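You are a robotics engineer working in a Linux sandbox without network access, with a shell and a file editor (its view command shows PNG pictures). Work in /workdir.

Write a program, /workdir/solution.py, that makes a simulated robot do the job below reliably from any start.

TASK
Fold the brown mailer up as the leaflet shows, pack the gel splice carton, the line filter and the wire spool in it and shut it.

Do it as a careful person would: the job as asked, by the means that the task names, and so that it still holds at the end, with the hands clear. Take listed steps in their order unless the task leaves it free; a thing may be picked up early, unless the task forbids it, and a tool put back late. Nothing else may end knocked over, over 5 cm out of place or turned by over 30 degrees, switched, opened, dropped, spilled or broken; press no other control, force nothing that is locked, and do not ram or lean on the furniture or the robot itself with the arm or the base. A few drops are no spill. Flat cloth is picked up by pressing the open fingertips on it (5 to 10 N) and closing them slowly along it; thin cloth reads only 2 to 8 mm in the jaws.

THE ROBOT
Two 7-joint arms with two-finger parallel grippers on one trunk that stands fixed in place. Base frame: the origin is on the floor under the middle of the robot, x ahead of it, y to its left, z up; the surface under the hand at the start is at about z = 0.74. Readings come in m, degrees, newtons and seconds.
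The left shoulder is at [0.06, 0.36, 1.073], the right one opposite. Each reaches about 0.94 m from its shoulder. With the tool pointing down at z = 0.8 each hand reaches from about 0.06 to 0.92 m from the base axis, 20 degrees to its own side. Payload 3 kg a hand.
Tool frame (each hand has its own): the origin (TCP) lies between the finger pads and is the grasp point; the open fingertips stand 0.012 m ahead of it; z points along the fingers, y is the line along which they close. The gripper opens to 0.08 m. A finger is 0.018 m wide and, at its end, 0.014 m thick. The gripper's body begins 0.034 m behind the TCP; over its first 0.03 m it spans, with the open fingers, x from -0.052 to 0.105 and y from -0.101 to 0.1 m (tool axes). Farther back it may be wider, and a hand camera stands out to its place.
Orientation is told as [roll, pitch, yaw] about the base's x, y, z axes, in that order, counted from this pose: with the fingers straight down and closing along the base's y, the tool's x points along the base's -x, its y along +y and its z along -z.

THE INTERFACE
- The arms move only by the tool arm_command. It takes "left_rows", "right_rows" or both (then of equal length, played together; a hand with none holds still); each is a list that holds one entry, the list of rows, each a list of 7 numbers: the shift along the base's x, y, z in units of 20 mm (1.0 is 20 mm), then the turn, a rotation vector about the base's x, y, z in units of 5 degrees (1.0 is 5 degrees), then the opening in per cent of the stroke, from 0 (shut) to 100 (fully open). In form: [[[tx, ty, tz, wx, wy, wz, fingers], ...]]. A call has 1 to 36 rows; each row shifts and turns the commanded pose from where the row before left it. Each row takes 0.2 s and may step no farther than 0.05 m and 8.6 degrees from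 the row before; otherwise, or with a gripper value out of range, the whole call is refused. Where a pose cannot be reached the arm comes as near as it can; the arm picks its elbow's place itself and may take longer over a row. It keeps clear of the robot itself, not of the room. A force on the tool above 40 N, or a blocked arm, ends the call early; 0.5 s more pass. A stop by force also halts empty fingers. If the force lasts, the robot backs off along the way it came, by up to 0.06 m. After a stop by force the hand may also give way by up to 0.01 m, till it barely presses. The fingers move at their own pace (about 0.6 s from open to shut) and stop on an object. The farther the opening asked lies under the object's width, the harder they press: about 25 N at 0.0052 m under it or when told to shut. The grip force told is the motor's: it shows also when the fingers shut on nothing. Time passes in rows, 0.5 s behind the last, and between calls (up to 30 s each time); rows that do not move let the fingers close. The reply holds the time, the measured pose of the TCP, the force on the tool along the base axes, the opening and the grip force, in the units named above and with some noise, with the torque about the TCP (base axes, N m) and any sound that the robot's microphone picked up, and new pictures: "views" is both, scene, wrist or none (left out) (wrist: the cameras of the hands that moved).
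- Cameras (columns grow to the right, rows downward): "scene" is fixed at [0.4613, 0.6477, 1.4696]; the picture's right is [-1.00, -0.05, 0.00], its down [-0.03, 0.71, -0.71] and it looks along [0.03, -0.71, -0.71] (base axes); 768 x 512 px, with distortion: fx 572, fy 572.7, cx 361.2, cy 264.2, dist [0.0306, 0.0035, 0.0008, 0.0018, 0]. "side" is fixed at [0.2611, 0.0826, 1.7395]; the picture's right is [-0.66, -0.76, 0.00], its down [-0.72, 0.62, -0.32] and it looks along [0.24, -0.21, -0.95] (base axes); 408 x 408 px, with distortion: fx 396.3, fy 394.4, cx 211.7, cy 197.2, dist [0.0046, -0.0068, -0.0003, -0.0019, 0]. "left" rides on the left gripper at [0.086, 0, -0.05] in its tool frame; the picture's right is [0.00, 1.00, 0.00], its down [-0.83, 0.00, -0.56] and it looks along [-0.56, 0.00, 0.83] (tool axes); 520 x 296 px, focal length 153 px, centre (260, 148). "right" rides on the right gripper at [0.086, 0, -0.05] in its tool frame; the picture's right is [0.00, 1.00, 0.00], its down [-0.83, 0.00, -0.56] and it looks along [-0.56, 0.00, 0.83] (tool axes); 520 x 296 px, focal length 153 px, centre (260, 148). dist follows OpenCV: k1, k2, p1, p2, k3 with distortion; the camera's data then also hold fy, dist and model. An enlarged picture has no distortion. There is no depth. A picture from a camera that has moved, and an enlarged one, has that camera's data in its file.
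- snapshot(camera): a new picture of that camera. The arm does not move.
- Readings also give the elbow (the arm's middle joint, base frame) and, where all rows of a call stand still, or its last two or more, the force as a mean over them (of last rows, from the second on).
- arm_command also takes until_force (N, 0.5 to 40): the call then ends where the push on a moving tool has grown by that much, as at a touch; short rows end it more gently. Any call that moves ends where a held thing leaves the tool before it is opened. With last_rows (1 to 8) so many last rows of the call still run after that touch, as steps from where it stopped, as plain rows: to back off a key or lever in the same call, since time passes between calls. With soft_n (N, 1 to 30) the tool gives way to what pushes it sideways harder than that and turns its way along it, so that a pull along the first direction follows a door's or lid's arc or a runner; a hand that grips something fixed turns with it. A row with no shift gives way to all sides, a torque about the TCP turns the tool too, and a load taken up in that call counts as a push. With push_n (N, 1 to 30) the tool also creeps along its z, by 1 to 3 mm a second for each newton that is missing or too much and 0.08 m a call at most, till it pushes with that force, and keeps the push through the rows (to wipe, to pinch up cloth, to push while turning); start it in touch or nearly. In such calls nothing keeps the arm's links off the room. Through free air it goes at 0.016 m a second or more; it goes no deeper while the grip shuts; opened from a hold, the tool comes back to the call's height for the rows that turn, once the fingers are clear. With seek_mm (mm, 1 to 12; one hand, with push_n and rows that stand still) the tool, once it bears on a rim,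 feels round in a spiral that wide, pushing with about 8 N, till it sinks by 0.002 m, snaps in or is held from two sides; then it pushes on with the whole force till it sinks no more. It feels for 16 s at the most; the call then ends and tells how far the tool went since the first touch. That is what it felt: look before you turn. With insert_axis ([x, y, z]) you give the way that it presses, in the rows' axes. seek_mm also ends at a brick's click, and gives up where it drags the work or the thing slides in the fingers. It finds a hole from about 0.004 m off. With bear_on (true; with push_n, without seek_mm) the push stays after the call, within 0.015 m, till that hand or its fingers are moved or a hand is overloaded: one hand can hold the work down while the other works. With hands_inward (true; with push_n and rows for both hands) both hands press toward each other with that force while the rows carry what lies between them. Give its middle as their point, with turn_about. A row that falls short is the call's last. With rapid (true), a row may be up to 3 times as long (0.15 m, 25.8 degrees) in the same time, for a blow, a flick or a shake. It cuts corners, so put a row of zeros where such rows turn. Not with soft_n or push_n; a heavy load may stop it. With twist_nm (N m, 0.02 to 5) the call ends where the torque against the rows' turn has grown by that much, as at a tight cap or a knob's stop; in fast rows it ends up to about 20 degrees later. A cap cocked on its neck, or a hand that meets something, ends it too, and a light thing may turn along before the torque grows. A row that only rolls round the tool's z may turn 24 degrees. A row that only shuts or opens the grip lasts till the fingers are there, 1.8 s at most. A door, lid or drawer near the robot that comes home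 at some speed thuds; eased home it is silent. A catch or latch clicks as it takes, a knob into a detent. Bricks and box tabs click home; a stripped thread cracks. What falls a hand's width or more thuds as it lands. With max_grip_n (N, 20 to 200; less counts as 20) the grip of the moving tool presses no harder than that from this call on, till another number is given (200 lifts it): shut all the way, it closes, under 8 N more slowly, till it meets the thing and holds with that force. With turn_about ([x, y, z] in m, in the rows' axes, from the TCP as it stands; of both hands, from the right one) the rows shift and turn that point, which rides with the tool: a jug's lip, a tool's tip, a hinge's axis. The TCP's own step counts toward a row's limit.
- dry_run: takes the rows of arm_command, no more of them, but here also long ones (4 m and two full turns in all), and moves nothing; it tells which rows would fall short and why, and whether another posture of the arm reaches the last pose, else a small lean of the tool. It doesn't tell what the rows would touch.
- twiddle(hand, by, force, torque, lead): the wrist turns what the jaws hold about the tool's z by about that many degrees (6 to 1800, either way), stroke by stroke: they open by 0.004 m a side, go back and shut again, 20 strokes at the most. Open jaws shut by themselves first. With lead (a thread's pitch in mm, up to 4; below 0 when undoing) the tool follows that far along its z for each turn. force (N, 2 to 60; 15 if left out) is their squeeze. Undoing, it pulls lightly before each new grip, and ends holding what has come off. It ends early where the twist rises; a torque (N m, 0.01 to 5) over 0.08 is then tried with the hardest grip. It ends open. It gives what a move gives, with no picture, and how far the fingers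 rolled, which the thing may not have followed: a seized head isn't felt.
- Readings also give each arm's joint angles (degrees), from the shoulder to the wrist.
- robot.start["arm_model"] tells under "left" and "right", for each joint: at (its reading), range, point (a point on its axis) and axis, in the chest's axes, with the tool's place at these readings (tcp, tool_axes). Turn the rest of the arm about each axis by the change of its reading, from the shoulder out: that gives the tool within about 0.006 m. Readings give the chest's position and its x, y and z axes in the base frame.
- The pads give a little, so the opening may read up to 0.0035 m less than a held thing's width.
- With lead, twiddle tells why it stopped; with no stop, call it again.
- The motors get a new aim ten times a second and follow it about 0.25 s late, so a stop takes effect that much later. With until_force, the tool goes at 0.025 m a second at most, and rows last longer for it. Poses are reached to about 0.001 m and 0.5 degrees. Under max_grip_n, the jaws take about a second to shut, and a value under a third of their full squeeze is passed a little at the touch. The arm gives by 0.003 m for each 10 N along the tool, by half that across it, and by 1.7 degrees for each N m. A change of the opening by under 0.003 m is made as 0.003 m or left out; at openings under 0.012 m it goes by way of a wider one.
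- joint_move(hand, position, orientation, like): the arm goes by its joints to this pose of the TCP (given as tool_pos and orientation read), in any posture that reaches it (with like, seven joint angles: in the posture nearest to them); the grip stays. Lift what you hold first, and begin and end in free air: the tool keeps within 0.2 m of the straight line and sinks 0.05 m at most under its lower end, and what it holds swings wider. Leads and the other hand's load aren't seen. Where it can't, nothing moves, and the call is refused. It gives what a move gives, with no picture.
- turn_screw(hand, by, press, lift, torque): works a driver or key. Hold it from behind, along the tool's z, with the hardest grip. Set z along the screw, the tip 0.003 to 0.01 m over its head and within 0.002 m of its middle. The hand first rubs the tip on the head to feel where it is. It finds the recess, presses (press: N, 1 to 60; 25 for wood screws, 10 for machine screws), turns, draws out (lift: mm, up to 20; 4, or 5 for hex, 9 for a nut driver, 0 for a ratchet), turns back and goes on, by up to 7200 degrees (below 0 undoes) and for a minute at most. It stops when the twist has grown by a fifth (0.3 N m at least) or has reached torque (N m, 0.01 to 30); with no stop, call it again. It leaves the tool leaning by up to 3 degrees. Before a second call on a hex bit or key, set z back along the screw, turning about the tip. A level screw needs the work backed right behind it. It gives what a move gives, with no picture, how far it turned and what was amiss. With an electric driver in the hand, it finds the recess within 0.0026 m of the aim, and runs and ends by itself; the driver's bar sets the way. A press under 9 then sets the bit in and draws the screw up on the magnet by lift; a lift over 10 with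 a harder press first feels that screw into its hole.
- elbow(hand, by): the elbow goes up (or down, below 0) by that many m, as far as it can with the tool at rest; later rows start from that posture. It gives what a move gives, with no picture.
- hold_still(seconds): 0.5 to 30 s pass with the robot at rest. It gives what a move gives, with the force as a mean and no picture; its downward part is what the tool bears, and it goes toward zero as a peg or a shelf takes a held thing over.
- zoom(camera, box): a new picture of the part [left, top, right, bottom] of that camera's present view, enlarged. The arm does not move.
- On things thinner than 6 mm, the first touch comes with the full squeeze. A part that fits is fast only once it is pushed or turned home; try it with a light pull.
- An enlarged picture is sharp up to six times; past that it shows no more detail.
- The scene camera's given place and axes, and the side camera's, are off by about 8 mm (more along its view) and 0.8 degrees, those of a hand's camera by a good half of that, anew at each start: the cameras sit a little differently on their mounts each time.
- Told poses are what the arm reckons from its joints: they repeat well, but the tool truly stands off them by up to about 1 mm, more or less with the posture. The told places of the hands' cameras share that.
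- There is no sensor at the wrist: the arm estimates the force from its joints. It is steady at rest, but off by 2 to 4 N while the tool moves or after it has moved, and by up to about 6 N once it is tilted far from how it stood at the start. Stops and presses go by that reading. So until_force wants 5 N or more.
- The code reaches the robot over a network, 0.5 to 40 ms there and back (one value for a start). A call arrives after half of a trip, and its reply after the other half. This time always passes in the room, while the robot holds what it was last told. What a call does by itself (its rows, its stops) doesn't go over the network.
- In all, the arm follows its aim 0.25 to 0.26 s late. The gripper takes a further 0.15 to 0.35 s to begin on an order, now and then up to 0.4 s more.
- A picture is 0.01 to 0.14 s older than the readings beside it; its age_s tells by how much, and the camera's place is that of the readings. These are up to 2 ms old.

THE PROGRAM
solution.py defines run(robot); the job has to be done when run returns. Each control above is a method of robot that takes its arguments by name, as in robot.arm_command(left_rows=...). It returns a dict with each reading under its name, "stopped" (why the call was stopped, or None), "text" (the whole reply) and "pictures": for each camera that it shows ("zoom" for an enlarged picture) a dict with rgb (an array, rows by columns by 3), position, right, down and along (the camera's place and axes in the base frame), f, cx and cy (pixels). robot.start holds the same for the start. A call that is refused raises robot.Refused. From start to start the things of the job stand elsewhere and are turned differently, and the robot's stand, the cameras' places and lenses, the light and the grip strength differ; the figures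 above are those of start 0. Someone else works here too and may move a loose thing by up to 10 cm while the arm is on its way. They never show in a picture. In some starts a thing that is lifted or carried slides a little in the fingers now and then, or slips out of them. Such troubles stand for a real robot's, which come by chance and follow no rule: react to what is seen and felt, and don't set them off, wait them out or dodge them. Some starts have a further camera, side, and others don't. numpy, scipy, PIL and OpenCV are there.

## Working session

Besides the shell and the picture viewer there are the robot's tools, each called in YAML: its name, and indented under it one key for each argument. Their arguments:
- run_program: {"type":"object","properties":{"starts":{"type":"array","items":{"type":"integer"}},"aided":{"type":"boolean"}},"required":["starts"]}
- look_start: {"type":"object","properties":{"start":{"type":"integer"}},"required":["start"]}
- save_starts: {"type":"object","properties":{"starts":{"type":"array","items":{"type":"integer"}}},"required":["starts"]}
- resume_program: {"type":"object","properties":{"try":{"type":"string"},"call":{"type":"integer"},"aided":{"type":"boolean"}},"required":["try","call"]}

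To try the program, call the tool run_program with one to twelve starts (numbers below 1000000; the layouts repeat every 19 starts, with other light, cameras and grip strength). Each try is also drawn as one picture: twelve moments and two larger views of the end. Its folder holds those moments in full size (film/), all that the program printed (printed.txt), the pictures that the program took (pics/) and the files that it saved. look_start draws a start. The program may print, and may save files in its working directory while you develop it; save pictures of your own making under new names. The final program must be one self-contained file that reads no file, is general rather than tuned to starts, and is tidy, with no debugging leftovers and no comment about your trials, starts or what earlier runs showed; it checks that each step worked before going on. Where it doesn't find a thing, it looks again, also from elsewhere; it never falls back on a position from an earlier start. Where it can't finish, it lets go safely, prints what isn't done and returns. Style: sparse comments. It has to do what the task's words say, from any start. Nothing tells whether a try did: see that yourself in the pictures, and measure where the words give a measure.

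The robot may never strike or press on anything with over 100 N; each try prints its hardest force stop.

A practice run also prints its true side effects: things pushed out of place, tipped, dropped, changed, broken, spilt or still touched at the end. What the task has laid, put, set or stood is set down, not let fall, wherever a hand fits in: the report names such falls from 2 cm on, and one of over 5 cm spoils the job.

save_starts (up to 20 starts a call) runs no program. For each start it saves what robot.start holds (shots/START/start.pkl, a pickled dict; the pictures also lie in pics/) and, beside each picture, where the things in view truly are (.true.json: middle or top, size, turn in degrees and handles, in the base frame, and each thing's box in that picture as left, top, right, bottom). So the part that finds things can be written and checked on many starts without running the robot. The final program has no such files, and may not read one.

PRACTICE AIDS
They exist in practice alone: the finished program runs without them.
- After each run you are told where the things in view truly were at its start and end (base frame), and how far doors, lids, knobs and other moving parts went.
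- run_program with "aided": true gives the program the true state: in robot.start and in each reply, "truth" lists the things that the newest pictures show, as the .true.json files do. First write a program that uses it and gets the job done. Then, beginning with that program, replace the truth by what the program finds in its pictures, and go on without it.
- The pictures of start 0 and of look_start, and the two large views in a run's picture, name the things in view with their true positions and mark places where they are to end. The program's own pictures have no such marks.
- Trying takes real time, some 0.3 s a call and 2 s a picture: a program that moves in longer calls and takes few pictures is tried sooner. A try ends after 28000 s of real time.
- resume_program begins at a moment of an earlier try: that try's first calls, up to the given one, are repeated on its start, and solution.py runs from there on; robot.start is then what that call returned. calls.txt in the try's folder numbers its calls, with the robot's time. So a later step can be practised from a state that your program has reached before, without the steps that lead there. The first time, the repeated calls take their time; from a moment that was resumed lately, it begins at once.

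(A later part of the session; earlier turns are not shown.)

View /tmp/m.png

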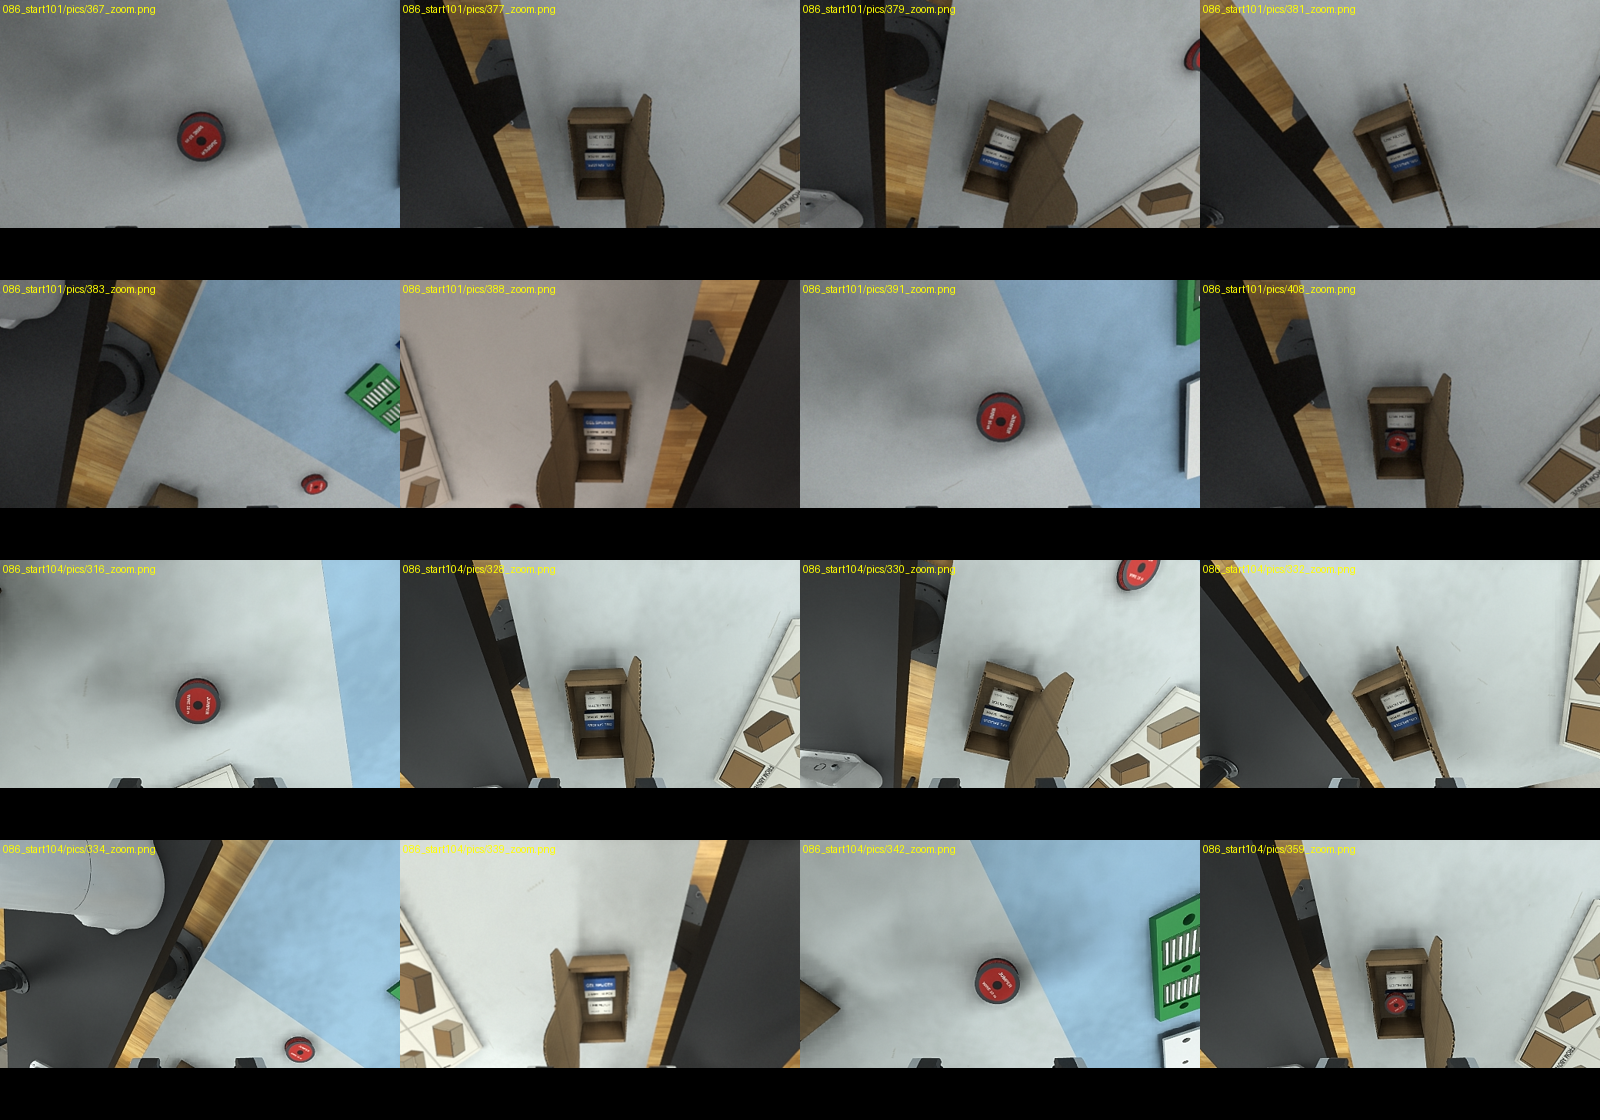

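run_program:
  starts: [112,113,114,115,116,117,118,1000,2001,40003,123456,777777]
  aided: false

```text
start 112: the program ran to its end; ended at 721 s after 398 calls; force stops 0; side effects: none; picture: runs/087_start112/film.png
truly, at the start (base frame, m): brown mailer middle [0.42, 0.002, 0.741], turned -65.0 degrees; gel splice carton middle [0.418, -0.287, 0.748], turned -90.0 degrees; brown mailer inside top [0.424, 0.004, 0.743], turned -65.0 degrees; line filter middle [0.346, -0.206, 0.749], turned -74.0 degrees; wire spool middle [0.622, 0.276, 0.748], turned 34.0 degrees; brown mailer tuck flap middle [0.645, 0.106, 0.741], turned to -0.0 degrees (shut 90.0, open 0.0); brown mailer lid middle [0.573, 0.073, 0.741], turned to -0.0 degrees (shut 90.0, open 0.0); brown mailer left lid wing middle [0.53, 0.165, 0.741], turned to 0.0 degrees (shut 90.0, open 0.0); leaflet middle [0.875, 0.16, 0.873], turned -75.0 degrees; brown mailer right lid wing middle [0.615, -0.02, 0.741], turned to 0.0 degrees (shut 90.0, open 0.0); brown mailer right inner wall middle [0.502, -0.175, 0.741], turned to -0.0 degrees (shut 90.0, open 0.0); brown mailer back wall middle [0.497, 0.038, 0.741], turned to -0.0 degrees (shut 90.0, open 0.0); brown mailer left back ear middle [0.45, 0.135, 0.741], turned to 0.0 degrees (shut 90.0, open 0.0); brown mailer right wall top middle [0.487, -0.142, 0.741], turned to -0.0 degrees (shut 90.0, open 0.0); brown mailer right outer wall middle [0.471, -0.109, 0.741], turned to -0.0 degrees (shut 90.0, open 0.0); brown mailer right back ear middle [0.541, -0.061, 0.741], turned to 0.0 degrees (shut 90.0, open 0.0)
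truly, at the end (base frame, m): brown mailer middle [0.439, 0.031, 0.741], turned -86.0 degrees; gel splice carton middle [0.439, 0.008, 0.751], turned -175.0 degrees; brown mailer inside top [0.443, 0.032, 0.743], turned -86.0 degrees; line filter middle [0.436, 0.057, 0.752], turned -177.0 degrees; wire spool middle [0.433, 0.008, 0.768], turned 68.0 degrees; brown mailer left wall top middle [0.432, 0.116, 0.808], turned to 93.2 degrees (shut 90.0, open 0.0); brown mailer right wall top middle [0.445, -0.053, 0.808], turned to 91.2 degrees (shut 90.0, open 0.0); brown mailer left outer wall middle [0.432, 0.12, 0.775], turned to 89.6 degrees (shut 90.0, open 0.0); brown mailer right outer wall middle [0.445, -0.057, 0.775], turned to 89.6 degrees (shut 90.0, open 0.0); brown mailer right front ear middle [0.416, -0.056, 0.774], turned to 89.5 degrees (shut 90.0, open 0.0); brown mailer left front ear middle [0.403, 0.114, 0.774], turned to 89.5 degrees (shut 90.0, open 0.0); brown mailer left inner wall middle [0.433, 0.113, 0.775], turned to 86.2 degrees (shut 90.0, open 0.0); brown mailer left back ear middle [0.46, 0.118, 0.773], turned to 89.5 degrees (shut 90.0, open 0.0); brown mailer left lid wing middle [0.435, 0.107, 0.782], turned to 94.5 degrees (shut 90.0, open 0.0); brown mailer right inner wall middle [0.445, -0.05, 0.776], turned to 88.2 degrees (shut 90.0, open 0.0); brown mailer right lid wing middle [0.446, -0.044, 0.782], turned to 93.7 degrees (shut 90.0, open 0.0)
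truly, parts that move: brown mailer tuck flap turns from 90 (shut) to 0 (open) degrees: -0 at the start, -0.2 to 121.3 on the way, 88.2 at the end; brown mailer lid turns from 90 (shut) to 0 (open) degrees: -0 at the start, -13.1 to 91.5 on the way, 91.4 at the end; brown mailer left lid wing turns from 90 (shut) to 0 (open) degrees: 0 at the start, -0.8 to 161.3 on the way, 94.5 at the end; brown mailer right lid wing turns from 90 (shut) to 0 (open) degrees: 0 at the start, -0.8 to 159.8 on the way, 93.7 at the end; brown mailer right inner wall turns from 90 (shut) to 0 (open) degrees: -0 at the start, -0 to 109.5 on the way, 88.2 at the end; brown mailer back wall turns from 90 (shut) to 0 (open) degrees: -0 at the start, -0.2 to 91.1 on the way, 91 at the end; brown mailer left back ear turns from 90 (shut) to 0 (open) degrees: 0 at the start, 0 to 154 on the way, 89.5 at the end; brown mailer right wall top turns from 90 (shut) to 0 (open) degrees: -0 at the start, -0 to 97.6 on the way, 91.2 at the end
The mailer is folded, packed and shut.

start 113: the program ran to its end; ended at 698 s after 381 calls; force stops 0; side effects: none; picture: runs/087_start113/film.png
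truly, at the start (base frame, m): brown mailer middle [0.384, 0.106, 0.741], turned -97.0 degrees; gel splice carton middle [0.369, -0.262, 0.748], turned -102.0 degrees; brown mailer inside top [0.388, 0.106, 0.743], turned -97.0 degrees; line filter middle [0.594, -0.185, 0.749], turned 12.0 degrees; wire spool middle [0.503, 0.354, 0.748], turned 136.0 degrees; brown mailer left lid wing middle [0.562, 0.187, 0.741], turned to 0.0 degrees (shut 90.0, open 0.0); brown mailer left back ear middle [0.479, 0.203, 0.741], turned to 0.0 degrees (shut 90.0, open 0.0); brown mailer left inner wall middle [0.406, 0.3, 0.741], turned to -0.0 degrees (shut 90.0, open 0.0); brown mailer left wall top middle [0.402, 0.264, 0.741], turned to -0.0 degrees (shut 90.0, open 0.0); brown mailer left outer wall middle [0.398, 0.227, 0.741], turned to -0.0 degrees (shut 90.0, open 0.0); splice tray middle [0.635, 0.575, 0.745], turned -1.0 degrees; brown mailer lid middle [0.551, 0.086, 0.741], turned to -0.0 degrees (shut 90.0, open 0.0); brown mailer back wall middle [0.468, 0.096, 0.741], turned to -0.0 degrees (shut 90.0, open 0.0); brown mailer tuck flap middle [0.63, 0.077, 0.741], turned to -0.0 degrees (shut 90.0, open 0.0); brown mailer left front ear middle [0.313, 0.223, 0.741], turned to -0.0 degrees (shut 90.0, open 0.0); brown mailer right lid wing middle [0.538, -0.014, 0.741], turned to 0.0 degrees (shut 90.0, open 0.0)
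truly, at the end (base frame, m): brown mailer middle [0.446, 0.029, 0.741], turned -90.0 degrees; gel splice carton middle [0.443, 0.004, 0.751], turned -180.0 degrees; brown mailer inside top [0.45, 0.029, 0.743], turned -90.0 degrees; line filter middle [0.444, 0.056, 0.752], turned 1.0 degrees; wire spool middle [0.439, 0.006, 0.768], turned 166.0 degrees; brown mailer left wall top middle [0.445, 0.114, 0.808], turned to 91.7 degrees (shut 90.0, open 0.0); brown mailer right wall top middle [0.446, -0.056, 0.808], turned to 91.3 degrees (shut 90.0, open 0.0); brown mailer left outer wall middle [0.445, 0.117, 0.775], turned to 89.6 degrees (shut 90.0, open 0.0); brown mailer left front ear middle [0.416, 0.114, 0.774], turned to 89.4 degrees (shut 90.0, open 0.0); brown mailer left inner wall middle [0.445, 0.11, 0.776], turned to 87.7 degrees (shut 90.0, open 0.0); brown mailer right outer wall middle [0.447, -0.06, 0.775], turned to 89.6 degrees (shut 90.0, open 0.0); brown mailer left lid wing middle [0.447, 0.103, 0.782], turned to 97.3 degrees (shut 90.0, open 0.0); brown mailer left back ear middle [0.473, 0.114, 0.773], turned to 89.5 degrees (shut 90.0, open 0.0); brown mailer right front ear middle [0.417, -0.057, 0.774], turned to 89.8 degrees (shut 90.0, open 0.0); brown mailer right inner wall middle [0.446, -0.053, 0.776], turned to 88.0 degrees (shut 90.0, open 0.0); brown mailer right lid wing middle [0.448, -0.047, 0.782], turned to 92.3 degrees (shut 90.0, open 0.0)
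truly, parts that move: brown mailer left lid wing turns from 90 (shut) to 0 (open) degrees: 0 at the start, -1.4 to 163.1 on the way, 97.3 at the end; brown mailer left back ear turns from 90 (shut) to 0 (open) degrees: 0 at the start, 0 to 151.5 on the way, 89.5 at the end; brown mailer left inner wall turns from 90 (shut) to 0 (open) degrees: -0 at the start, -0 to 110.9 on the way, 87.7 at the end; brown mailer left wall top turns from 90 (shut) to 0 (open) degrees: -0 at the start, -0 to 98.2 on the way, 91.7 at the end; brown mailer left outer wall turns from 90 (shut) to 0 (open) degrees: -0 at the start, -0 to 90.4 on the way, 89.6 at the end; brown mailer lid turns from 90 (shut) to 0 (open) degrees: -0 at the start, -12.8 to 91.5 on the way, 91.5 at the end; brown mailer back wall turns from 90 (shut) to 0 (open) degrees: -0 at the start, -0.2 to 91.1 on the way, 91 at the end; brown mailer tuck flap turns from 90 (shut) to 0 (open) degrees: -0 at the start, -0 to 115.1 on the way, 88.1 at the end
The mailer is folded, packed and shut.

start 114: the program ran to its end; ended at 699 s after 379 calls; force stops 0; side effects: none; picture: runs/087_start114/film.png
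truly, at the start (base frame, m): brown mailer middle [0.452, 0.021, 0.741], turned -118.0 degrees; gel splice carton middle [0.516, -0.306, 0.748], turned -95.0 degrees; brown mailer inside top [0.455, 0.019, 0.743], turned -118.0 degrees; line filter middle [0.484, -0.231, 0.749], turned 176.0 degrees; wire spool middle [0.643, 0.287, 0.748], turned 145.0 degrees; brown mailer right lid wing middle [0.552, -0.148, 0.741], turned to 0.0 degrees (shut 90.0, open 0.0); brown mailer right back ear middle [0.475, -0.113, 0.741], turned to 0.0 degrees (shut 90.0, open 0.0); brown mailer lid middle [0.6, -0.058, 0.741], turned to -0.0 degrees (shut 90.0, open 0.0); brown mailer tuck flap middle [0.67, -0.096, 0.741], turned to -0.0 degrees (shut 90.0, open 0.0); brown mailer left inner wall middle [0.544, 0.193, 0.741], turned to -0.0 degrees (shut 90.0, open 0.0); brown mailer left wall top middle [0.527, 0.161, 0.741], turned to -0.0 degrees (shut 90.0, open 0.0); brown mailer right wall top middle [0.377, -0.119, 0.741], turned to -0.0 degrees (shut 90.0, open 0.0); brown mailer right inner wall middle [0.36, -0.15, 0.741], turned to -0.0 degrees (shut 90.0, open 0.0); brown mailer left outer wall middle [0.51, 0.129, 0.741], turned to -0.0 degrees (shut 90.0, open 0.0); brown mailer right outer wall middle [0.394, -0.086, 0.741], turned to -0.0 degrees (shut 90.0, open 0.0); brown mailer back wall middle [0.527, -0.019, 0.741], turned to -0.0 degrees (shut 90.0, open 0.0)
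truly, at the end (base frame, m): brown mailer middle [0.425, 0.003, 0.741], turned -88.0 degrees; gel splice carton middle [0.427, -0.02, 0.751], turned -178.0 degrees; brown mailer inside top [0.429, 0.003, 0.743], turned -88.0 degrees; line filter middle [0.424, 0.03, 0.752], turned -178.0 degrees; wire spool middle [0.42, -0.02, 0.768], turned 176.0 degrees; brown mailer left wall top middle [0.422, 0.088, 0.808], turned to 92.8 degrees (shut 90.0, open 0.0); brown mailer right wall top middle [0.429, -0.082, 0.808], turned to 93.4 degrees (shut 90.0, open 0.0); brown mailer left outer wall middle [0.422, 0.091, 0.775], turned to 89.6 degrees (shut 90.0, open 0.0); brown mailer right outer wall middle [0.429, -0.086, 0.775], turned to 89.6 degrees (shut 90.0, open 0.0); brown mailer left front ear middle [0.393, 0.087, 0.774], turned to 89.5 degrees (shut 90.0, open 0.0); brown mailer right front ear middle [0.399, -0.083, 0.774], turned to 89.8 degrees (shut 90.0, open 0.0); brown mailer left inner wall middle [0.422, 0.084, 0.776], turned to 86.6 degrees (shut 90.0, open 0.0); brown mailer left back ear middle [0.45, 0.089, 0.773], turned to 89.5 degrees (shut 90.0, open 0.0); brown mailer left lid wing middle [0.425, 0.077, 0.782], turned to 96.7 degrees (shut 90.0, open 0.0); brown mailer right inner wall middle [0.428, -0.079, 0.775], turned to 86.0 degrees (shut 90.0, open 0.0); brown mailer right lid wing middle [0.43, -0.073, 0.782], turned to 93.1 degrees (shut 90.0, open 0.0)
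truly, parts that move: brown mailer right lid wing turns from 90 (shut) to 0 (open) degrees: 0 at the start, -1 to 158.9 on the way, 93.1 at the end; brown mailer right back ear turns from 90 (shut) to 0 (open) degrees: 0 at the start, 0 to 155 on the way, 89.5 at the end; brown mailer lid turns from 90 (shut) to 0 (open) degrees: -0 at the start, -12.1 to 91.5 on the way, 91.5 at the end; brown mailer tuck flap turns from 90 (shut) to 0 (open) degrees: -0 at the start, -0.1 to 115.1 on the way, 88.1 at the end; brown mailer left inner wall turns from 90 (shut) to 0 (open) degrees: -0 at the start, -0 to 100.6 on the way, 86.6 at the end; brown mailer left wall top turns from 90 (shut) to 0 (open) degrees: -0 at the start, -0 to 98.6 on the way, 92.8 at the end; brown mailer right wall top turns from 90 (shut) to 0 (open) degrees: -0 at the start, -0 to 97.8 on the way, 93.4 at the end; brown mailer right inner wall turns from 90 (shut) to 0 (open) degrees: -0 at the start, -0 to 99.6 on the way, 86 at the end
The mailer is folded, packed and shut.

start 115: the program ran to its end; ended at 689 s after 379 calls; force stops 0; side effects: none; picture: runs/087_start115/film.png
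truly, at the start (base frame, m): brown mailer middle [0.363, 0.025, 0.741], turned -101.0 degrees; gel splice carton middle [0.444, -0.267, 0.748], turned 155.0 degrees; brown mailer inside top [0.367, 0.024, 0.743], turned -101.0 degrees; line filter middle [0.573, -0.212, 0.749], turned 142.0 degrees; wire spool middle [0.49, 0.294, 0.748], turned -80.0 degrees; brown mailer left lid wing middle [0.547, 0.093, 0.741], turned to 0.0 degrees (shut 90.0, open 0.0); brown mailer left back ear middle [0.466, 0.115, 0.741], turned to 0.0 degrees (shut 90.0, open 0.0); brown mailer left inner wall middle [0.4, 0.216, 0.741], turned to -0.0 degrees (shut 90.0, open 0.0); brown mailer left wall top middle [0.393, 0.181, 0.741], turned to -0.0 degrees (shut 90.0, open 0.0); brown mailer right lid wing middle [0.509, -0.107, 0.741], turned to 0.0 degrees (shut 90.0, open 0.0); brown mailer left outer wall middle [0.386, 0.145, 0.741], turned to -0.0 degrees (shut 90.0, open 0.0); brown mailer lid middle [0.529, -0.007, 0.741], turned to -0.0 degrees (shut 90.0, open 0.0); brown mailer tuck flap middle [0.607, -0.022, 0.741], turned to -0.0 degrees (shut 90.0, open 0.0); brown mailer back wall middle [0.447, 0.009, 0.741], turned to -0.0 degrees (shut 90.0, open 0.0); brown mailer right back ear middle [0.425, -0.097, 0.741], turned to 0.0 degrees (shut 90.0, open 0.0); brown mailer right inner wall middle [0.326, -0.166, 0.741], turned to -0.0 degrees (shut 90.0, open 0.0)
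truly, at the end (base frame, m): brown mailer middle [0.401, 0.0, 0.741], turned -88.0 degrees; gel splice carton middle [0.399, -0.026, 0.751], turned -178.0 degrees; brown mailer inside top [0.405, 0.0, 0.743], turned -88.0 degrees; line filter middle [0.399, 0.025, 0.752], turned -178.0 degrees; wire spool middle [0.396, -0.021, 0.768], turned -49.0 degrees; brown mailer left wall top middle [0.397, 0.085, 0.808], turned to 90.7 degrees (shut 90.0, open 0.0); brown mailer right wall top middle [0.404, -0.085, 0.809], turned to 90.3 degrees (shut 90.0, open 0.0); brown mailer left outer wall middle [0.397, 0.088, 0.775], turned to 89.6 degrees (shut 90.0, open 0.0); brown mailer right outer wall middle [0.404, -0.088, 0.775], turned to 89.6 degrees (shut 90.0, open 0.0); brown mailer left front ear middle [0.368, 0.084, 0.774], turned to 89.4 degrees (shut 90.0, open 0.0); brown mailer left inner wall middle [0.397, 0.081, 0.776], turned to 88.7 degrees (shut 90.0, open 0.0); brown mailer right front ear middle [0.375, -0.086, 0.774], turned to 89.5 degrees (shut 90.0, open 0.0); brown mailer left back ear middle [0.425, 0.086, 0.773], turned to 89.5 degrees (shut 90.0, open 0.0); brown mailer left lid wing middle [0.399, 0.074, 0.782], turned to 96.5 degrees (shut 90.0, open 0.0); brown mailer right lid wing middle [0.406, -0.077, 0.782], turned to 89.1 degrees (shut 90.0, open 0.0); brown mailer right inner wall middle [0.404, -0.081, 0.776], turned to 89.1 degrees (shut 90.0, open 0.0)
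truly, parts that move: brown mailer left lid wing turns from 90 (shut) to 0 (open) degrees: 0 at the start, -1.1 to 161.6 on the way, 96.5 at the end; brown mailer left back ear turns from 90 (shut) to 0 (open) degrees: 0 at the start, 0 to 154.3 on the way, 89.5 at the end; brown mailer left inner wall turns from 90 (shut) to 0 (open) degrees: -0 at the start, -0 to 115.5 on the way, 88.7 at the end; brown mailer left wall top turns from 90 (shut) to 0 (open) degrees: -0 at the start, -0 to 99.1 on the way, 90.7 at the end; brown mailer right lid wing turns from 90 (shut) to 0 (open) degrees: 0 at the start, -0.9 to 157.2 on the way, 89.1 at the end; brown mailer left outer wall turns from 90 (shut) to 0 (open) degrees: -0 at the start, -0 to 90.4 on the way, 89.6 at the end; brown mailer lid turns from 90 (shut) to 0 (open) degrees: -0 at the start, -13.4 to 91.5 on the way, 91.5 at the end; brown mailer tuck flap turns from 90 (shut) to 0 (open) degrees: -0 at the start, -0.4 to 115.2 on the way, 88.1 at the end
The mailer is folded, packed and shut.

start 116: the program ran to its end; ended at 945 s after 506 calls; force stops 0; side effects: none; picture: runs/087_start116/film.png
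truly, at the start (base frame, m): brown mailer middle [0.677, -0.007, 0.741], turned 77.0 degrees; gel splice carton middle [0.495, -0.335, 0.748], turned -173.0 degrees; brown mailer inside top [0.673, -0.006, 0.743], turned 77.0 degrees; line filter middle [0.489, -0.259, 0.749], turned 50.0 degrees; wire spool middle [0.593, 0.19, 0.748], turned 37.0 degrees; brown mailer left inner wall middle [0.634, -0.197, 0.741], turned to -0.0 degrees (shut 90.0, open 0.0); brown mailer left wall top middle [0.642, -0.162, 0.741], turned to -0.0 degrees (shut 90.0, open 0.0); brown mailer left outer wall middle [0.65, -0.126, 0.741], turned to -0.0 degrees (shut 90.0, open 0.0); brown mailer left back ear middle [0.572, -0.094, 0.741], turned to 0.0 degrees (shut 90.0, open 0.0); brown mailer left front ear middle [0.735, -0.131, 0.741], turned to -0.0 degrees (shut 90.0, open 0.0); brown mailer left lid wing middle [0.491, -0.069, 0.741], turned to 0.0 degrees (shut 90.0, open 0.0); brown mailer right back ear middle [0.619, 0.116, 0.741], turned to 0.0 degrees (shut 90.0, open 0.0); brown mailer right outer wall middle [0.704, 0.112, 0.741], turned to -0.0 degrees (shut 90.0, open 0.0); brown mailer right wall top middle [0.712, 0.148, 0.741], turned to -0.0 degrees (shut 90.0, open 0.0); brown mailer right inner wall middle [0.72, 0.183, 0.741], turned to -0.0 degrees (shut 90.0, open 0.0); brown mailer right lid wing middle [0.535, 0.129, 0.741], turned to 0.0 degrees (shut 90.0, open 0.0)
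truly, at the end (base frame, m): brown mailer middle [0.465, -0.001, 0.741], turned -88.0 degrees; gel splice carton middle [0.468, -0.023, 0.751], turned -177.0 degrees; line filter middle [0.465, 0.026, 0.752], turned 2.0 degrees; wire spool middle [0.461, -0.024, 0.768], turned 105.0 degrees; brown mailer left wall top middle [0.461, 0.084, 0.808], turned to 92.2 degrees (shut 90.0, open 0.0); brown mailer right wall top middle [0.468, -0.086, 0.808], turned to 92.7 degrees (shut 90.0, open 0.0); brown mailer left outer wall middle [0.461, 0.087, 0.775], turned to 89.6 degrees (shut 90.0, open 0.0); brown mailer right outer wall middle [0.468, -0.09, 0.775], turned to 89.6 degrees (shut 90.0, open 0.0); brown mailer left front ear middle [0.432, 0.083, 0.774], turned to 89.5 degrees (shut 90.0, open 0.0); brown mailer right front ear middle [0.439, -0.087, 0.774], turned to 89.5 degrees (shut 90.0, open 0.0); brown mailer left inner wall middle [0.461, 0.08, 0.776], turned to 87.2 degrees (shut 90.0, open 0.0); brown mailer left back ear middle [0.489, 0.085, 0.773], turned to 89.5 degrees (shut 90.0, open 0.0); brown mailer left lid wing middle [0.464, 0.074, 0.782], turned to 95.0 degrees (shut 90.0, open 0.0); brown mailer right inner wall middle [0.468, -0.082, 0.776], turned to 86.7 degrees (shut 90.0, open 0.0); brown mailer right lid wing middle [0.47, -0.076, 0.782], turned to 94.9 degrees (shut 90.0, open 0.0); brown mailer right back ear middle [0.496, -0.085, 0.773], turned to 89.5 degrees (shut 90.0, open 0.0)
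truly, parts that move: brown mailer left inner wall turns from 90 (shut) to 0 (open) degrees: -0 at the start, -0 to 98.6 on the way, 87.2 at the end; brown mailer left wall top turns from 90 (shut) to 0 (open) degrees: -0 at the start, -0 to 99.3 on the way, 92.2 at the end; brown mailer left outer wall turns from 90 (shut) to 0 (open) degrees: -0 at the start, -0 to 90.4 on the way, 89.6 at the end; brown mailer left back ear turns from 90 (shut) to 0 (open) degrees: 0 at the start, 0 to 155.2 on the way, 89.5 at the end; brown mailer left front ear turns from 90 (shut) to 0 (open) degrees: -0 at the start, -14.9 to 164.1 on the way, 89.5 at the end; brown mailer left lid wing turns from 90 (shut) to 0 (open) degrees: 0 at the start, -0.6 to 162 on the way, 95 at the end; brown mailer right back ear turns from 90 (shut) to 0 (open) degrees: 0 at the start, 0 to 152.8 on the way, 89.5 at the end; brown mailer right outer wall turns from 90 (shut) to 0 (open) degrees: -0 at the start, -0 to 90.4 on the way, 89.6 at the end
pack the wire spool: the wire spool is not in the mailer
The mailer is folded, packed and shut.

start 117: the program ran to its end; ended at 846 s after 459 calls; force stops 1, the hardest at 40 N; side effects: none; picture: runs/087_start117/film.png
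truly, at the start (base frame, m): brown mailer middle [0.496, -0.047, 0.741], turned 129.0 degrees; gel splice carton middle [0.542, -0.302, 0.748], turned -42.0 degrees; brown mailer inside top [0.493, -0.05, 0.743], turned 129.0 degrees; line filter middle [0.393, -0.323, 0.749], turned 117.0 degrees; wire spool middle [0.645, 0.257, 0.748], turned -103.0 degrees; brown mailer right front ear middle [0.493, 0.089, 0.741], turned to -0.0 degrees (shut 90.0, open 0.0); brown mailer front wall middle [0.562, 0.006, 0.741], turned to 0.0 degrees (shut 90.0, open 0.0); brown mailer left lid wing middle [0.429, -0.232, 0.741], turned to 0.0 degrees (shut 90.0, open 0.0); brown mailer left back ear middle [0.499, -0.183, 0.741], turned to 0.0 degrees (shut 90.0, open 0.0); brown mailer right outer wall middle [0.419, 0.048, 0.741], turned to -0.0 degrees (shut 90.0, open 0.0); brown mailer left inner wall middle [0.619, -0.198, 0.741], turned to -0.0 degrees (shut 90.0, open 0.0); brown mailer right wall top middle [0.396, 0.076, 0.741], turned to -0.0 degrees (shut 90.0, open 0.0); brown mailer left wall top middle [0.596, -0.17, 0.741], turned to -0.0 degrees (shut 90.0, open 0.0); brown mailer left outer wall middle [0.573, -0.142, 0.741], turned to -0.0 degrees (shut 90.0, open 0.0); brown mailer right inner wall middle [0.373, 0.104, 0.741], turned to -0.0 degrees (shut 90.0, open 0.0); brown mailer left front ear middle [0.629, -0.078, 0.741], turned to -0.0 degrees (shut 90.0, open 0.0)
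truly, at the end (base frame, m): brown mailer middle [0.438, 0.027, 0.741], turned -89.0 degrees; gel splice carton middle [0.437, 0.003, 0.751], turned 1.0 degrees; brown mailer inside top [0.442, 0.027, 0.743], turned -89.0 degrees; line filter middle [0.438, 0.051, 0.752], turned 1.0 degrees; wire spool middle [0.433, 0.002, 0.768], turned -13.0 degrees; brown mailer left wall top middle [0.436, 0.112, 0.808], turned to 91.5 degrees (shut 90.0, open 0.0); brown mailer right wall top middle [0.44, -0.058, 0.808], turned to 93.5 degrees (shut 90.0, open 0.0); brown mailer left outer wall middle [0.436, 0.115, 0.775], turned to 89.6 degrees (shut 90.0, open 0.0); brown mailer left front ear middle [0.407, 0.111, 0.774], turned to 89.4 degrees (shut 90.0, open 0.0); brown mailer right outer wall middle [0.44, -0.062, 0.775], turned to 89.6 degrees (shut 90.0, open 0.0); brown mailer left inner wall middle [0.436, 0.108, 0.776], turned to 87.9 degrees (shut 90.0, open 0.0); brown mailer left back ear middle [0.464, 0.113, 0.773], turned to 89.5 degrees (shut 90.0, open 0.0); brown mailer left lid wing middle [0.438, 0.101, 0.782], turned to 96.9 degrees (shut 90.0, open 0.0); brown mailer right front ear middle [0.411, -0.059, 0.774], turned to 89.7 degrees (shut 90.0, open 0.0); brown mailer right lid wing middle [0.442, -0.05, 0.782], turned to 89.9 degrees (shut 90.0, open 0.0); brown mailer right inner wall middle [0.44, -0.054, 0.775], turned to 85.9 degrees (shut 90.0, open 0.0)
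truly, parts that move: brown mailer right front ear turns from 90 (shut) to 0 (open) degrees: -0 at the start, -11.8 to 159.5 on the way, 89.7 at the end; brown mailer front wall turns from 90 (shut) to 0 (open) degrees: 0 at the start, 0 to 140.7 on the way, 89.3 at the end; brown mailer left lid wing turns from 90 (shut) to 0 (open) degrees: 0 at the start, -1.4 to 162.3 on the way, 96.9 at the end; brown mailer left back ear turns from 90 (shut) to 0 (open) degrees: 0 at the start, 0 to 153.2 on the way, 89.5 at the end; brown mailer right outer wall turns from 90 (shut) to 0 (open) degrees: -0 at the start, -0 to 90.4 on the way, 89.6 at the end; brown mailer left inner wall turns from 90 (shut) to 0 (open) degrees: -0 at the start, -0 to 104.1 on the way, 87.9 at the end; brown mailer right wall top turns from 90 (shut) to 0 (open) degrees: -0 at the start, -0 to 96 on the way, 93.5 at the end; brown mailer left wall top turns from 90 (shut) to 0 (open) degrees: -0 at the start, -0.1 to 98.3 on the way, 91.5 at the end
The mailer is folded, packed and shut.

start 118: the program ran to its end; ended at 703 s after 380 calls; force stops 0; side effects: none; picture: runs/087_start118/film.png
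truly, at the start (base frame, m): brown mailer middle [0.464, 0.012, 0.741], turned -88.0 degrees; gel splice carton middle [0.421, -0.313, 0.748], turned -17.0 degrees; brown mailer inside top [0.468, 0.012, 0.743], turned -88.0 degrees; line filter middle [0.62, -0.296, 0.749], turned -141.0 degrees; wire spool middle [0.692, 0.204, 0.748], turned -13.0 degrees; brown mailer left lid wing middle [0.629, 0.118, 0.741], turned to 0.0 degrees (shut 90.0, open 0.0); brown mailer left back ear middle [0.544, 0.122, 0.741], turned to 0.0 degrees (shut 90.0, open 0.0); brown mailer right inner wall middle [0.469, -0.183, 0.741], turned to -0.0 degrees (shut 90.0, open 0.0); brown mailer lid middle [0.632, 0.017, 0.741], turned to -0.0 degrees (shut 90.0, open 0.0); brown mailer left outer wall middle [0.46, 0.134, 0.741], turned to -0.0 degrees (shut 90.0, open 0.0); brown mailer left wall top middle [0.459, 0.171, 0.741], turned to -0.0 degrees (shut 90.0, open 0.0); brown mailer back wall middle [0.549, 0.014, 0.741], turned to -0.0 degrees (shut 90.0, open 0.0); brown mailer right wall top middle [0.468, -0.147, 0.741], turned to -0.0 degrees (shut 90.0, open 0.0); brown mailer left inner wall middle [0.458, 0.206, 0.741], turned to -0.0 degrees (shut 90.0, open 0.0); brown mailer right back ear middle [0.55, -0.093, 0.741], turned to 0.0 degrees (shut 90.0, open 0.0); brown mailer tuck flap middle [0.712, 0.019, 0.741], turned to -0.0 degrees (shut 90.0, open 0.0)
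truly, at the end (base frame, m): brown mailer middle [0.434, -0.003, 0.741], turned -87.0 degrees; gel splice carton middle [0.438, -0.025, 0.751], turned 4.0 degrees; brown mailer inside top [0.438, -0.003, 0.743], turned -87.0 degrees; line filter middle [0.433, 0.025, 0.752], turned -177.0 degrees; wire spool middle [0.429, -0.025, 0.768], turned 20.0 degrees; brown mailer left wall top middle [0.429, 0.082, 0.808], turned to 92.9 degrees (shut 90.0, open 0.0); brown mailer right wall top middle [0.439, -0.088, 0.808], turned to 91.1 degrees (shut 90.0, open 0.0); brown mailer left outer wall middle [0.429, 0.085, 0.775], turned to 89.6 degrees (shut 90.0, open 0.0); brown mailer right outer wall middle [0.439, -0.091, 0.775], turned to 89.6 degrees (shut 90.0, open 0.0); brown mailer right front ear middle [0.41, -0.09, 0.774], turned to 89.7 degrees (shut 90.0, open 0.0); brown mailer left front ear middle [0.4, 0.08, 0.774], turned to 89.5 degrees (shut 90.0, open 0.0); brown mailer left inner wall middle [0.43, 0.078, 0.776], turned to 86.5 degrees (shut 90.0, open 0.0); brown mailer right inner wall middle [0.439, -0.084, 0.776], turned to 88.3 degrees (shut 90.0, open 0.0); brown mailer left back ear middle [0.458, 0.083, 0.773], turned to 89.5 degrees (shut 90.0, open 0.0); brown mailer right lid wing middle [0.44, -0.079, 0.782], turned to 92.7 degrees (shut 90.0, open 0.0); brown mailer left lid wing middle [0.432, 0.072, 0.782], turned to 94.9 degrees (shut 90.0, open 0.0)
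truly, parts that move: brown mailer left lid wing turns from 90 (shut) to 0 (open) degrees: 0 at the start, -1.1 to 161.2 on the way, 94.9 at the end; brown mailer left back ear turns from 90 (shut) to 0 (open) degrees: 0 at the start, 0 to 153.8 on the way, 89.5 at the end; brown mailer right inner wall turns from 90 (shut) to 0 (open) degrees: -0 at the start, -0 to 117.3 on the way, 88.3 at the end; brown mailer lid turns from 90 (shut) to 0 (open) degrees: -0 at the start, -13.6 to 91.5 on the way, 91.5 at the end; brown mailer left outer wall turns from 90 (shut) to 0 (open) degrees: -0 at the start, -0 to 90.4 on the way, 89.6 at the end; brown mailer left wall top turns from 90 (shut) to 0 (open) degrees: -0 at the start, -0 to 97.9 on the way, 92.9 at the end; brown mailer back wall turns from 90 (shut) to 0 (open) degrees: -0 at the start, -0.2 to 91.1 on the way, 91 at the end; brown mailer right wall top turns from 90 (shut) to 0 (open) degrees: -0 at the start, -0 to 98.9 on the way, 91.1 at the end
The mailer is folded, packed and shut.

start 1000: the program ran to its end; ended at 851 s after 445 calls; force stops 0; side effects: none; picture: runs/087_start1000/film.png
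truly, at the start (base frame, m): brown mailer middle [0.554, 0.042, 0.741], turned 148.0 degrees; gel splice carton middle [0.696, -0.29, 0.748], turned 11.0 degrees; brown mailer inside top [0.552, 0.039, 0.743], turned 148.0 degrees; line filter middle [0.555, -0.294, 0.749], turned 88.0 degrees; wire spool middle [0.606, 0.26, 0.748], turned -86.0 degrees; brown mailer left lid wing middle [0.552, -0.154, 0.741], turned to 0.0 degrees (shut 90.0, open 0.0); brown mailer tuck flap middle [0.423, -0.169, 0.741], turned to -0.0 degrees (shut 90.0, open 0.0); brown mailer left back ear middle [0.601, -0.085, 0.741], turned to 0.0 degrees (shut 90.0, open 0.0); brown mailer lid middle [0.465, -0.101, 0.741], turned to -0.0 degrees (shut 90.0, open 0.0); brown mailer front wall middle [0.598, 0.114, 0.741], turned to 0.0 degrees (shut 90.0, open 0.0); brown mailer right front ear middle [0.506, 0.17, 0.741], turned to -0.0 degrees (shut 90.0, open 0.0); brown mailer back wall middle [0.509, -0.03, 0.741], turned to -0.0 degrees (shut 90.0, open 0.0); brown mailer left front ear middle [0.689, 0.057, 0.741], turned to -0.0 degrees (shut 90.0, open 0.0); brown mailer left wall top middle [0.689, -0.041, 0.741], turned to -0.0 degrees (shut 90.0, open 0.0); brown mailer left inner wall middle [0.719, -0.06, 0.741], turned to -0.0 degrees (shut 90.0, open 0.0); brown mailer left outer wall middle [0.658, -0.022, 0.741], turned to -0.0 degrees (shut 90.0, open 0.0)
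truly, at the end (base frame, m): brown mailer middle [0.44, -0.002, 0.741], turned -88.0 degrees; gel splice carton middle [0.443, -0.024, 0.751], turned 3.0 degrees; brown mailer inside top [0.444, -0.002, 0.743], turned -88.0 degrees; line filter middle [0.438, 0.023, 0.752], turned 2.0 degrees; wire spool middle [0.435, -0.026, 0.768], turned -24.0 degrees; brown mailer left wall top middle [0.437, 0.083, 0.808], turned to 90.9 degrees (shut 90.0, open 0.0); brown mailer right wall top middle [0.444, -0.087, 0.808], turned to 91.3 degrees (shut 90.0, open 0.0); brown mailer left outer wall middle [0.437, 0.086, 0.775], turned to 89.6 degrees (shut 90.0, open 0.0); brown mailer right outer wall middle [0.444, -0.091, 0.775], turned to 89.6 degrees (shut 90.0, open 0.0); brown mailer right front ear middle [0.415, -0.088, 0.774], turned to 89.7 degrees (shut 90.0, open 0.0); brown mailer left front ear middle [0.408, 0.082, 0.774], turned to 89.4 degrees (shut 90.0, open 0.0); brown mailer left inner wall middle [0.437, 0.079, 0.776], turned to 88.5 degrees (shut 90.0, open 0.0); brown mailer left back ear middle [0.465, 0.084, 0.773], turned to 89.5 degrees (shut 90.0, open 0.0); brown mailer right inner wall middle [0.443, -0.084, 0.776], turned to 88.1 degrees (shut 90.0, open 0.0); brown mailer left lid wing middle [0.439, 0.072, 0.782], turned to 97.4 degrees (shut 90.0, open 0.0); brown mailer right lid wing middle [0.445, -0.077, 0.782], turned to 95.2 degrees (shut 90.0, open 0.0)
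truly, parts that move: brown mailer left lid wing turns from 90 (shut) to 0 (open) degrees: 0 at the start, -1.1 to 163.1 on the way, 97.4 at the end; brown mailer tuck flap turns from 90 (shut) to 0 (open) degrees: -0 at the start, -0 to 115.1 on the way, 88.1 at the end; brown mailer left back ear turns from 90 (shut) to 0 (open) degrees: 0 at the start, 0 to 155.8 on the way, 89.5 at the end; brown mailer lid turns from 90 (shut) to 0 (open) degrees: -0 at the start, -12.2 to 91.5 on the way, 91.5 at the end; brown mailer front wall turns from 90 (shut) to 0 (open) degrees: 0 at the start, 0 to 142.1 on the way, 89.3 at the end; brown mailer right front ear turns from 90 (shut) to 0 (open) degrees: -0 at the start, -14.7 to 158 on the way, 89.7 at the end; brown mailer back wall turns from 90 (shut) to 0 (open) degrees: -0 at the start, -0.3 to 91.2 on the way, 91.1 at the end; brown mailer left front ear turns from 90 (shut) to 0 (open) degrees: -0 at the start, -14.7 to 162.1 on the way, 89.4 at the end
The mailer is folded, packed and shut.

start 2001: the program ran to its end; ended at 811 s after 431 calls; force stops 0; side effects: none; picture: runs/087_start2001/film.png
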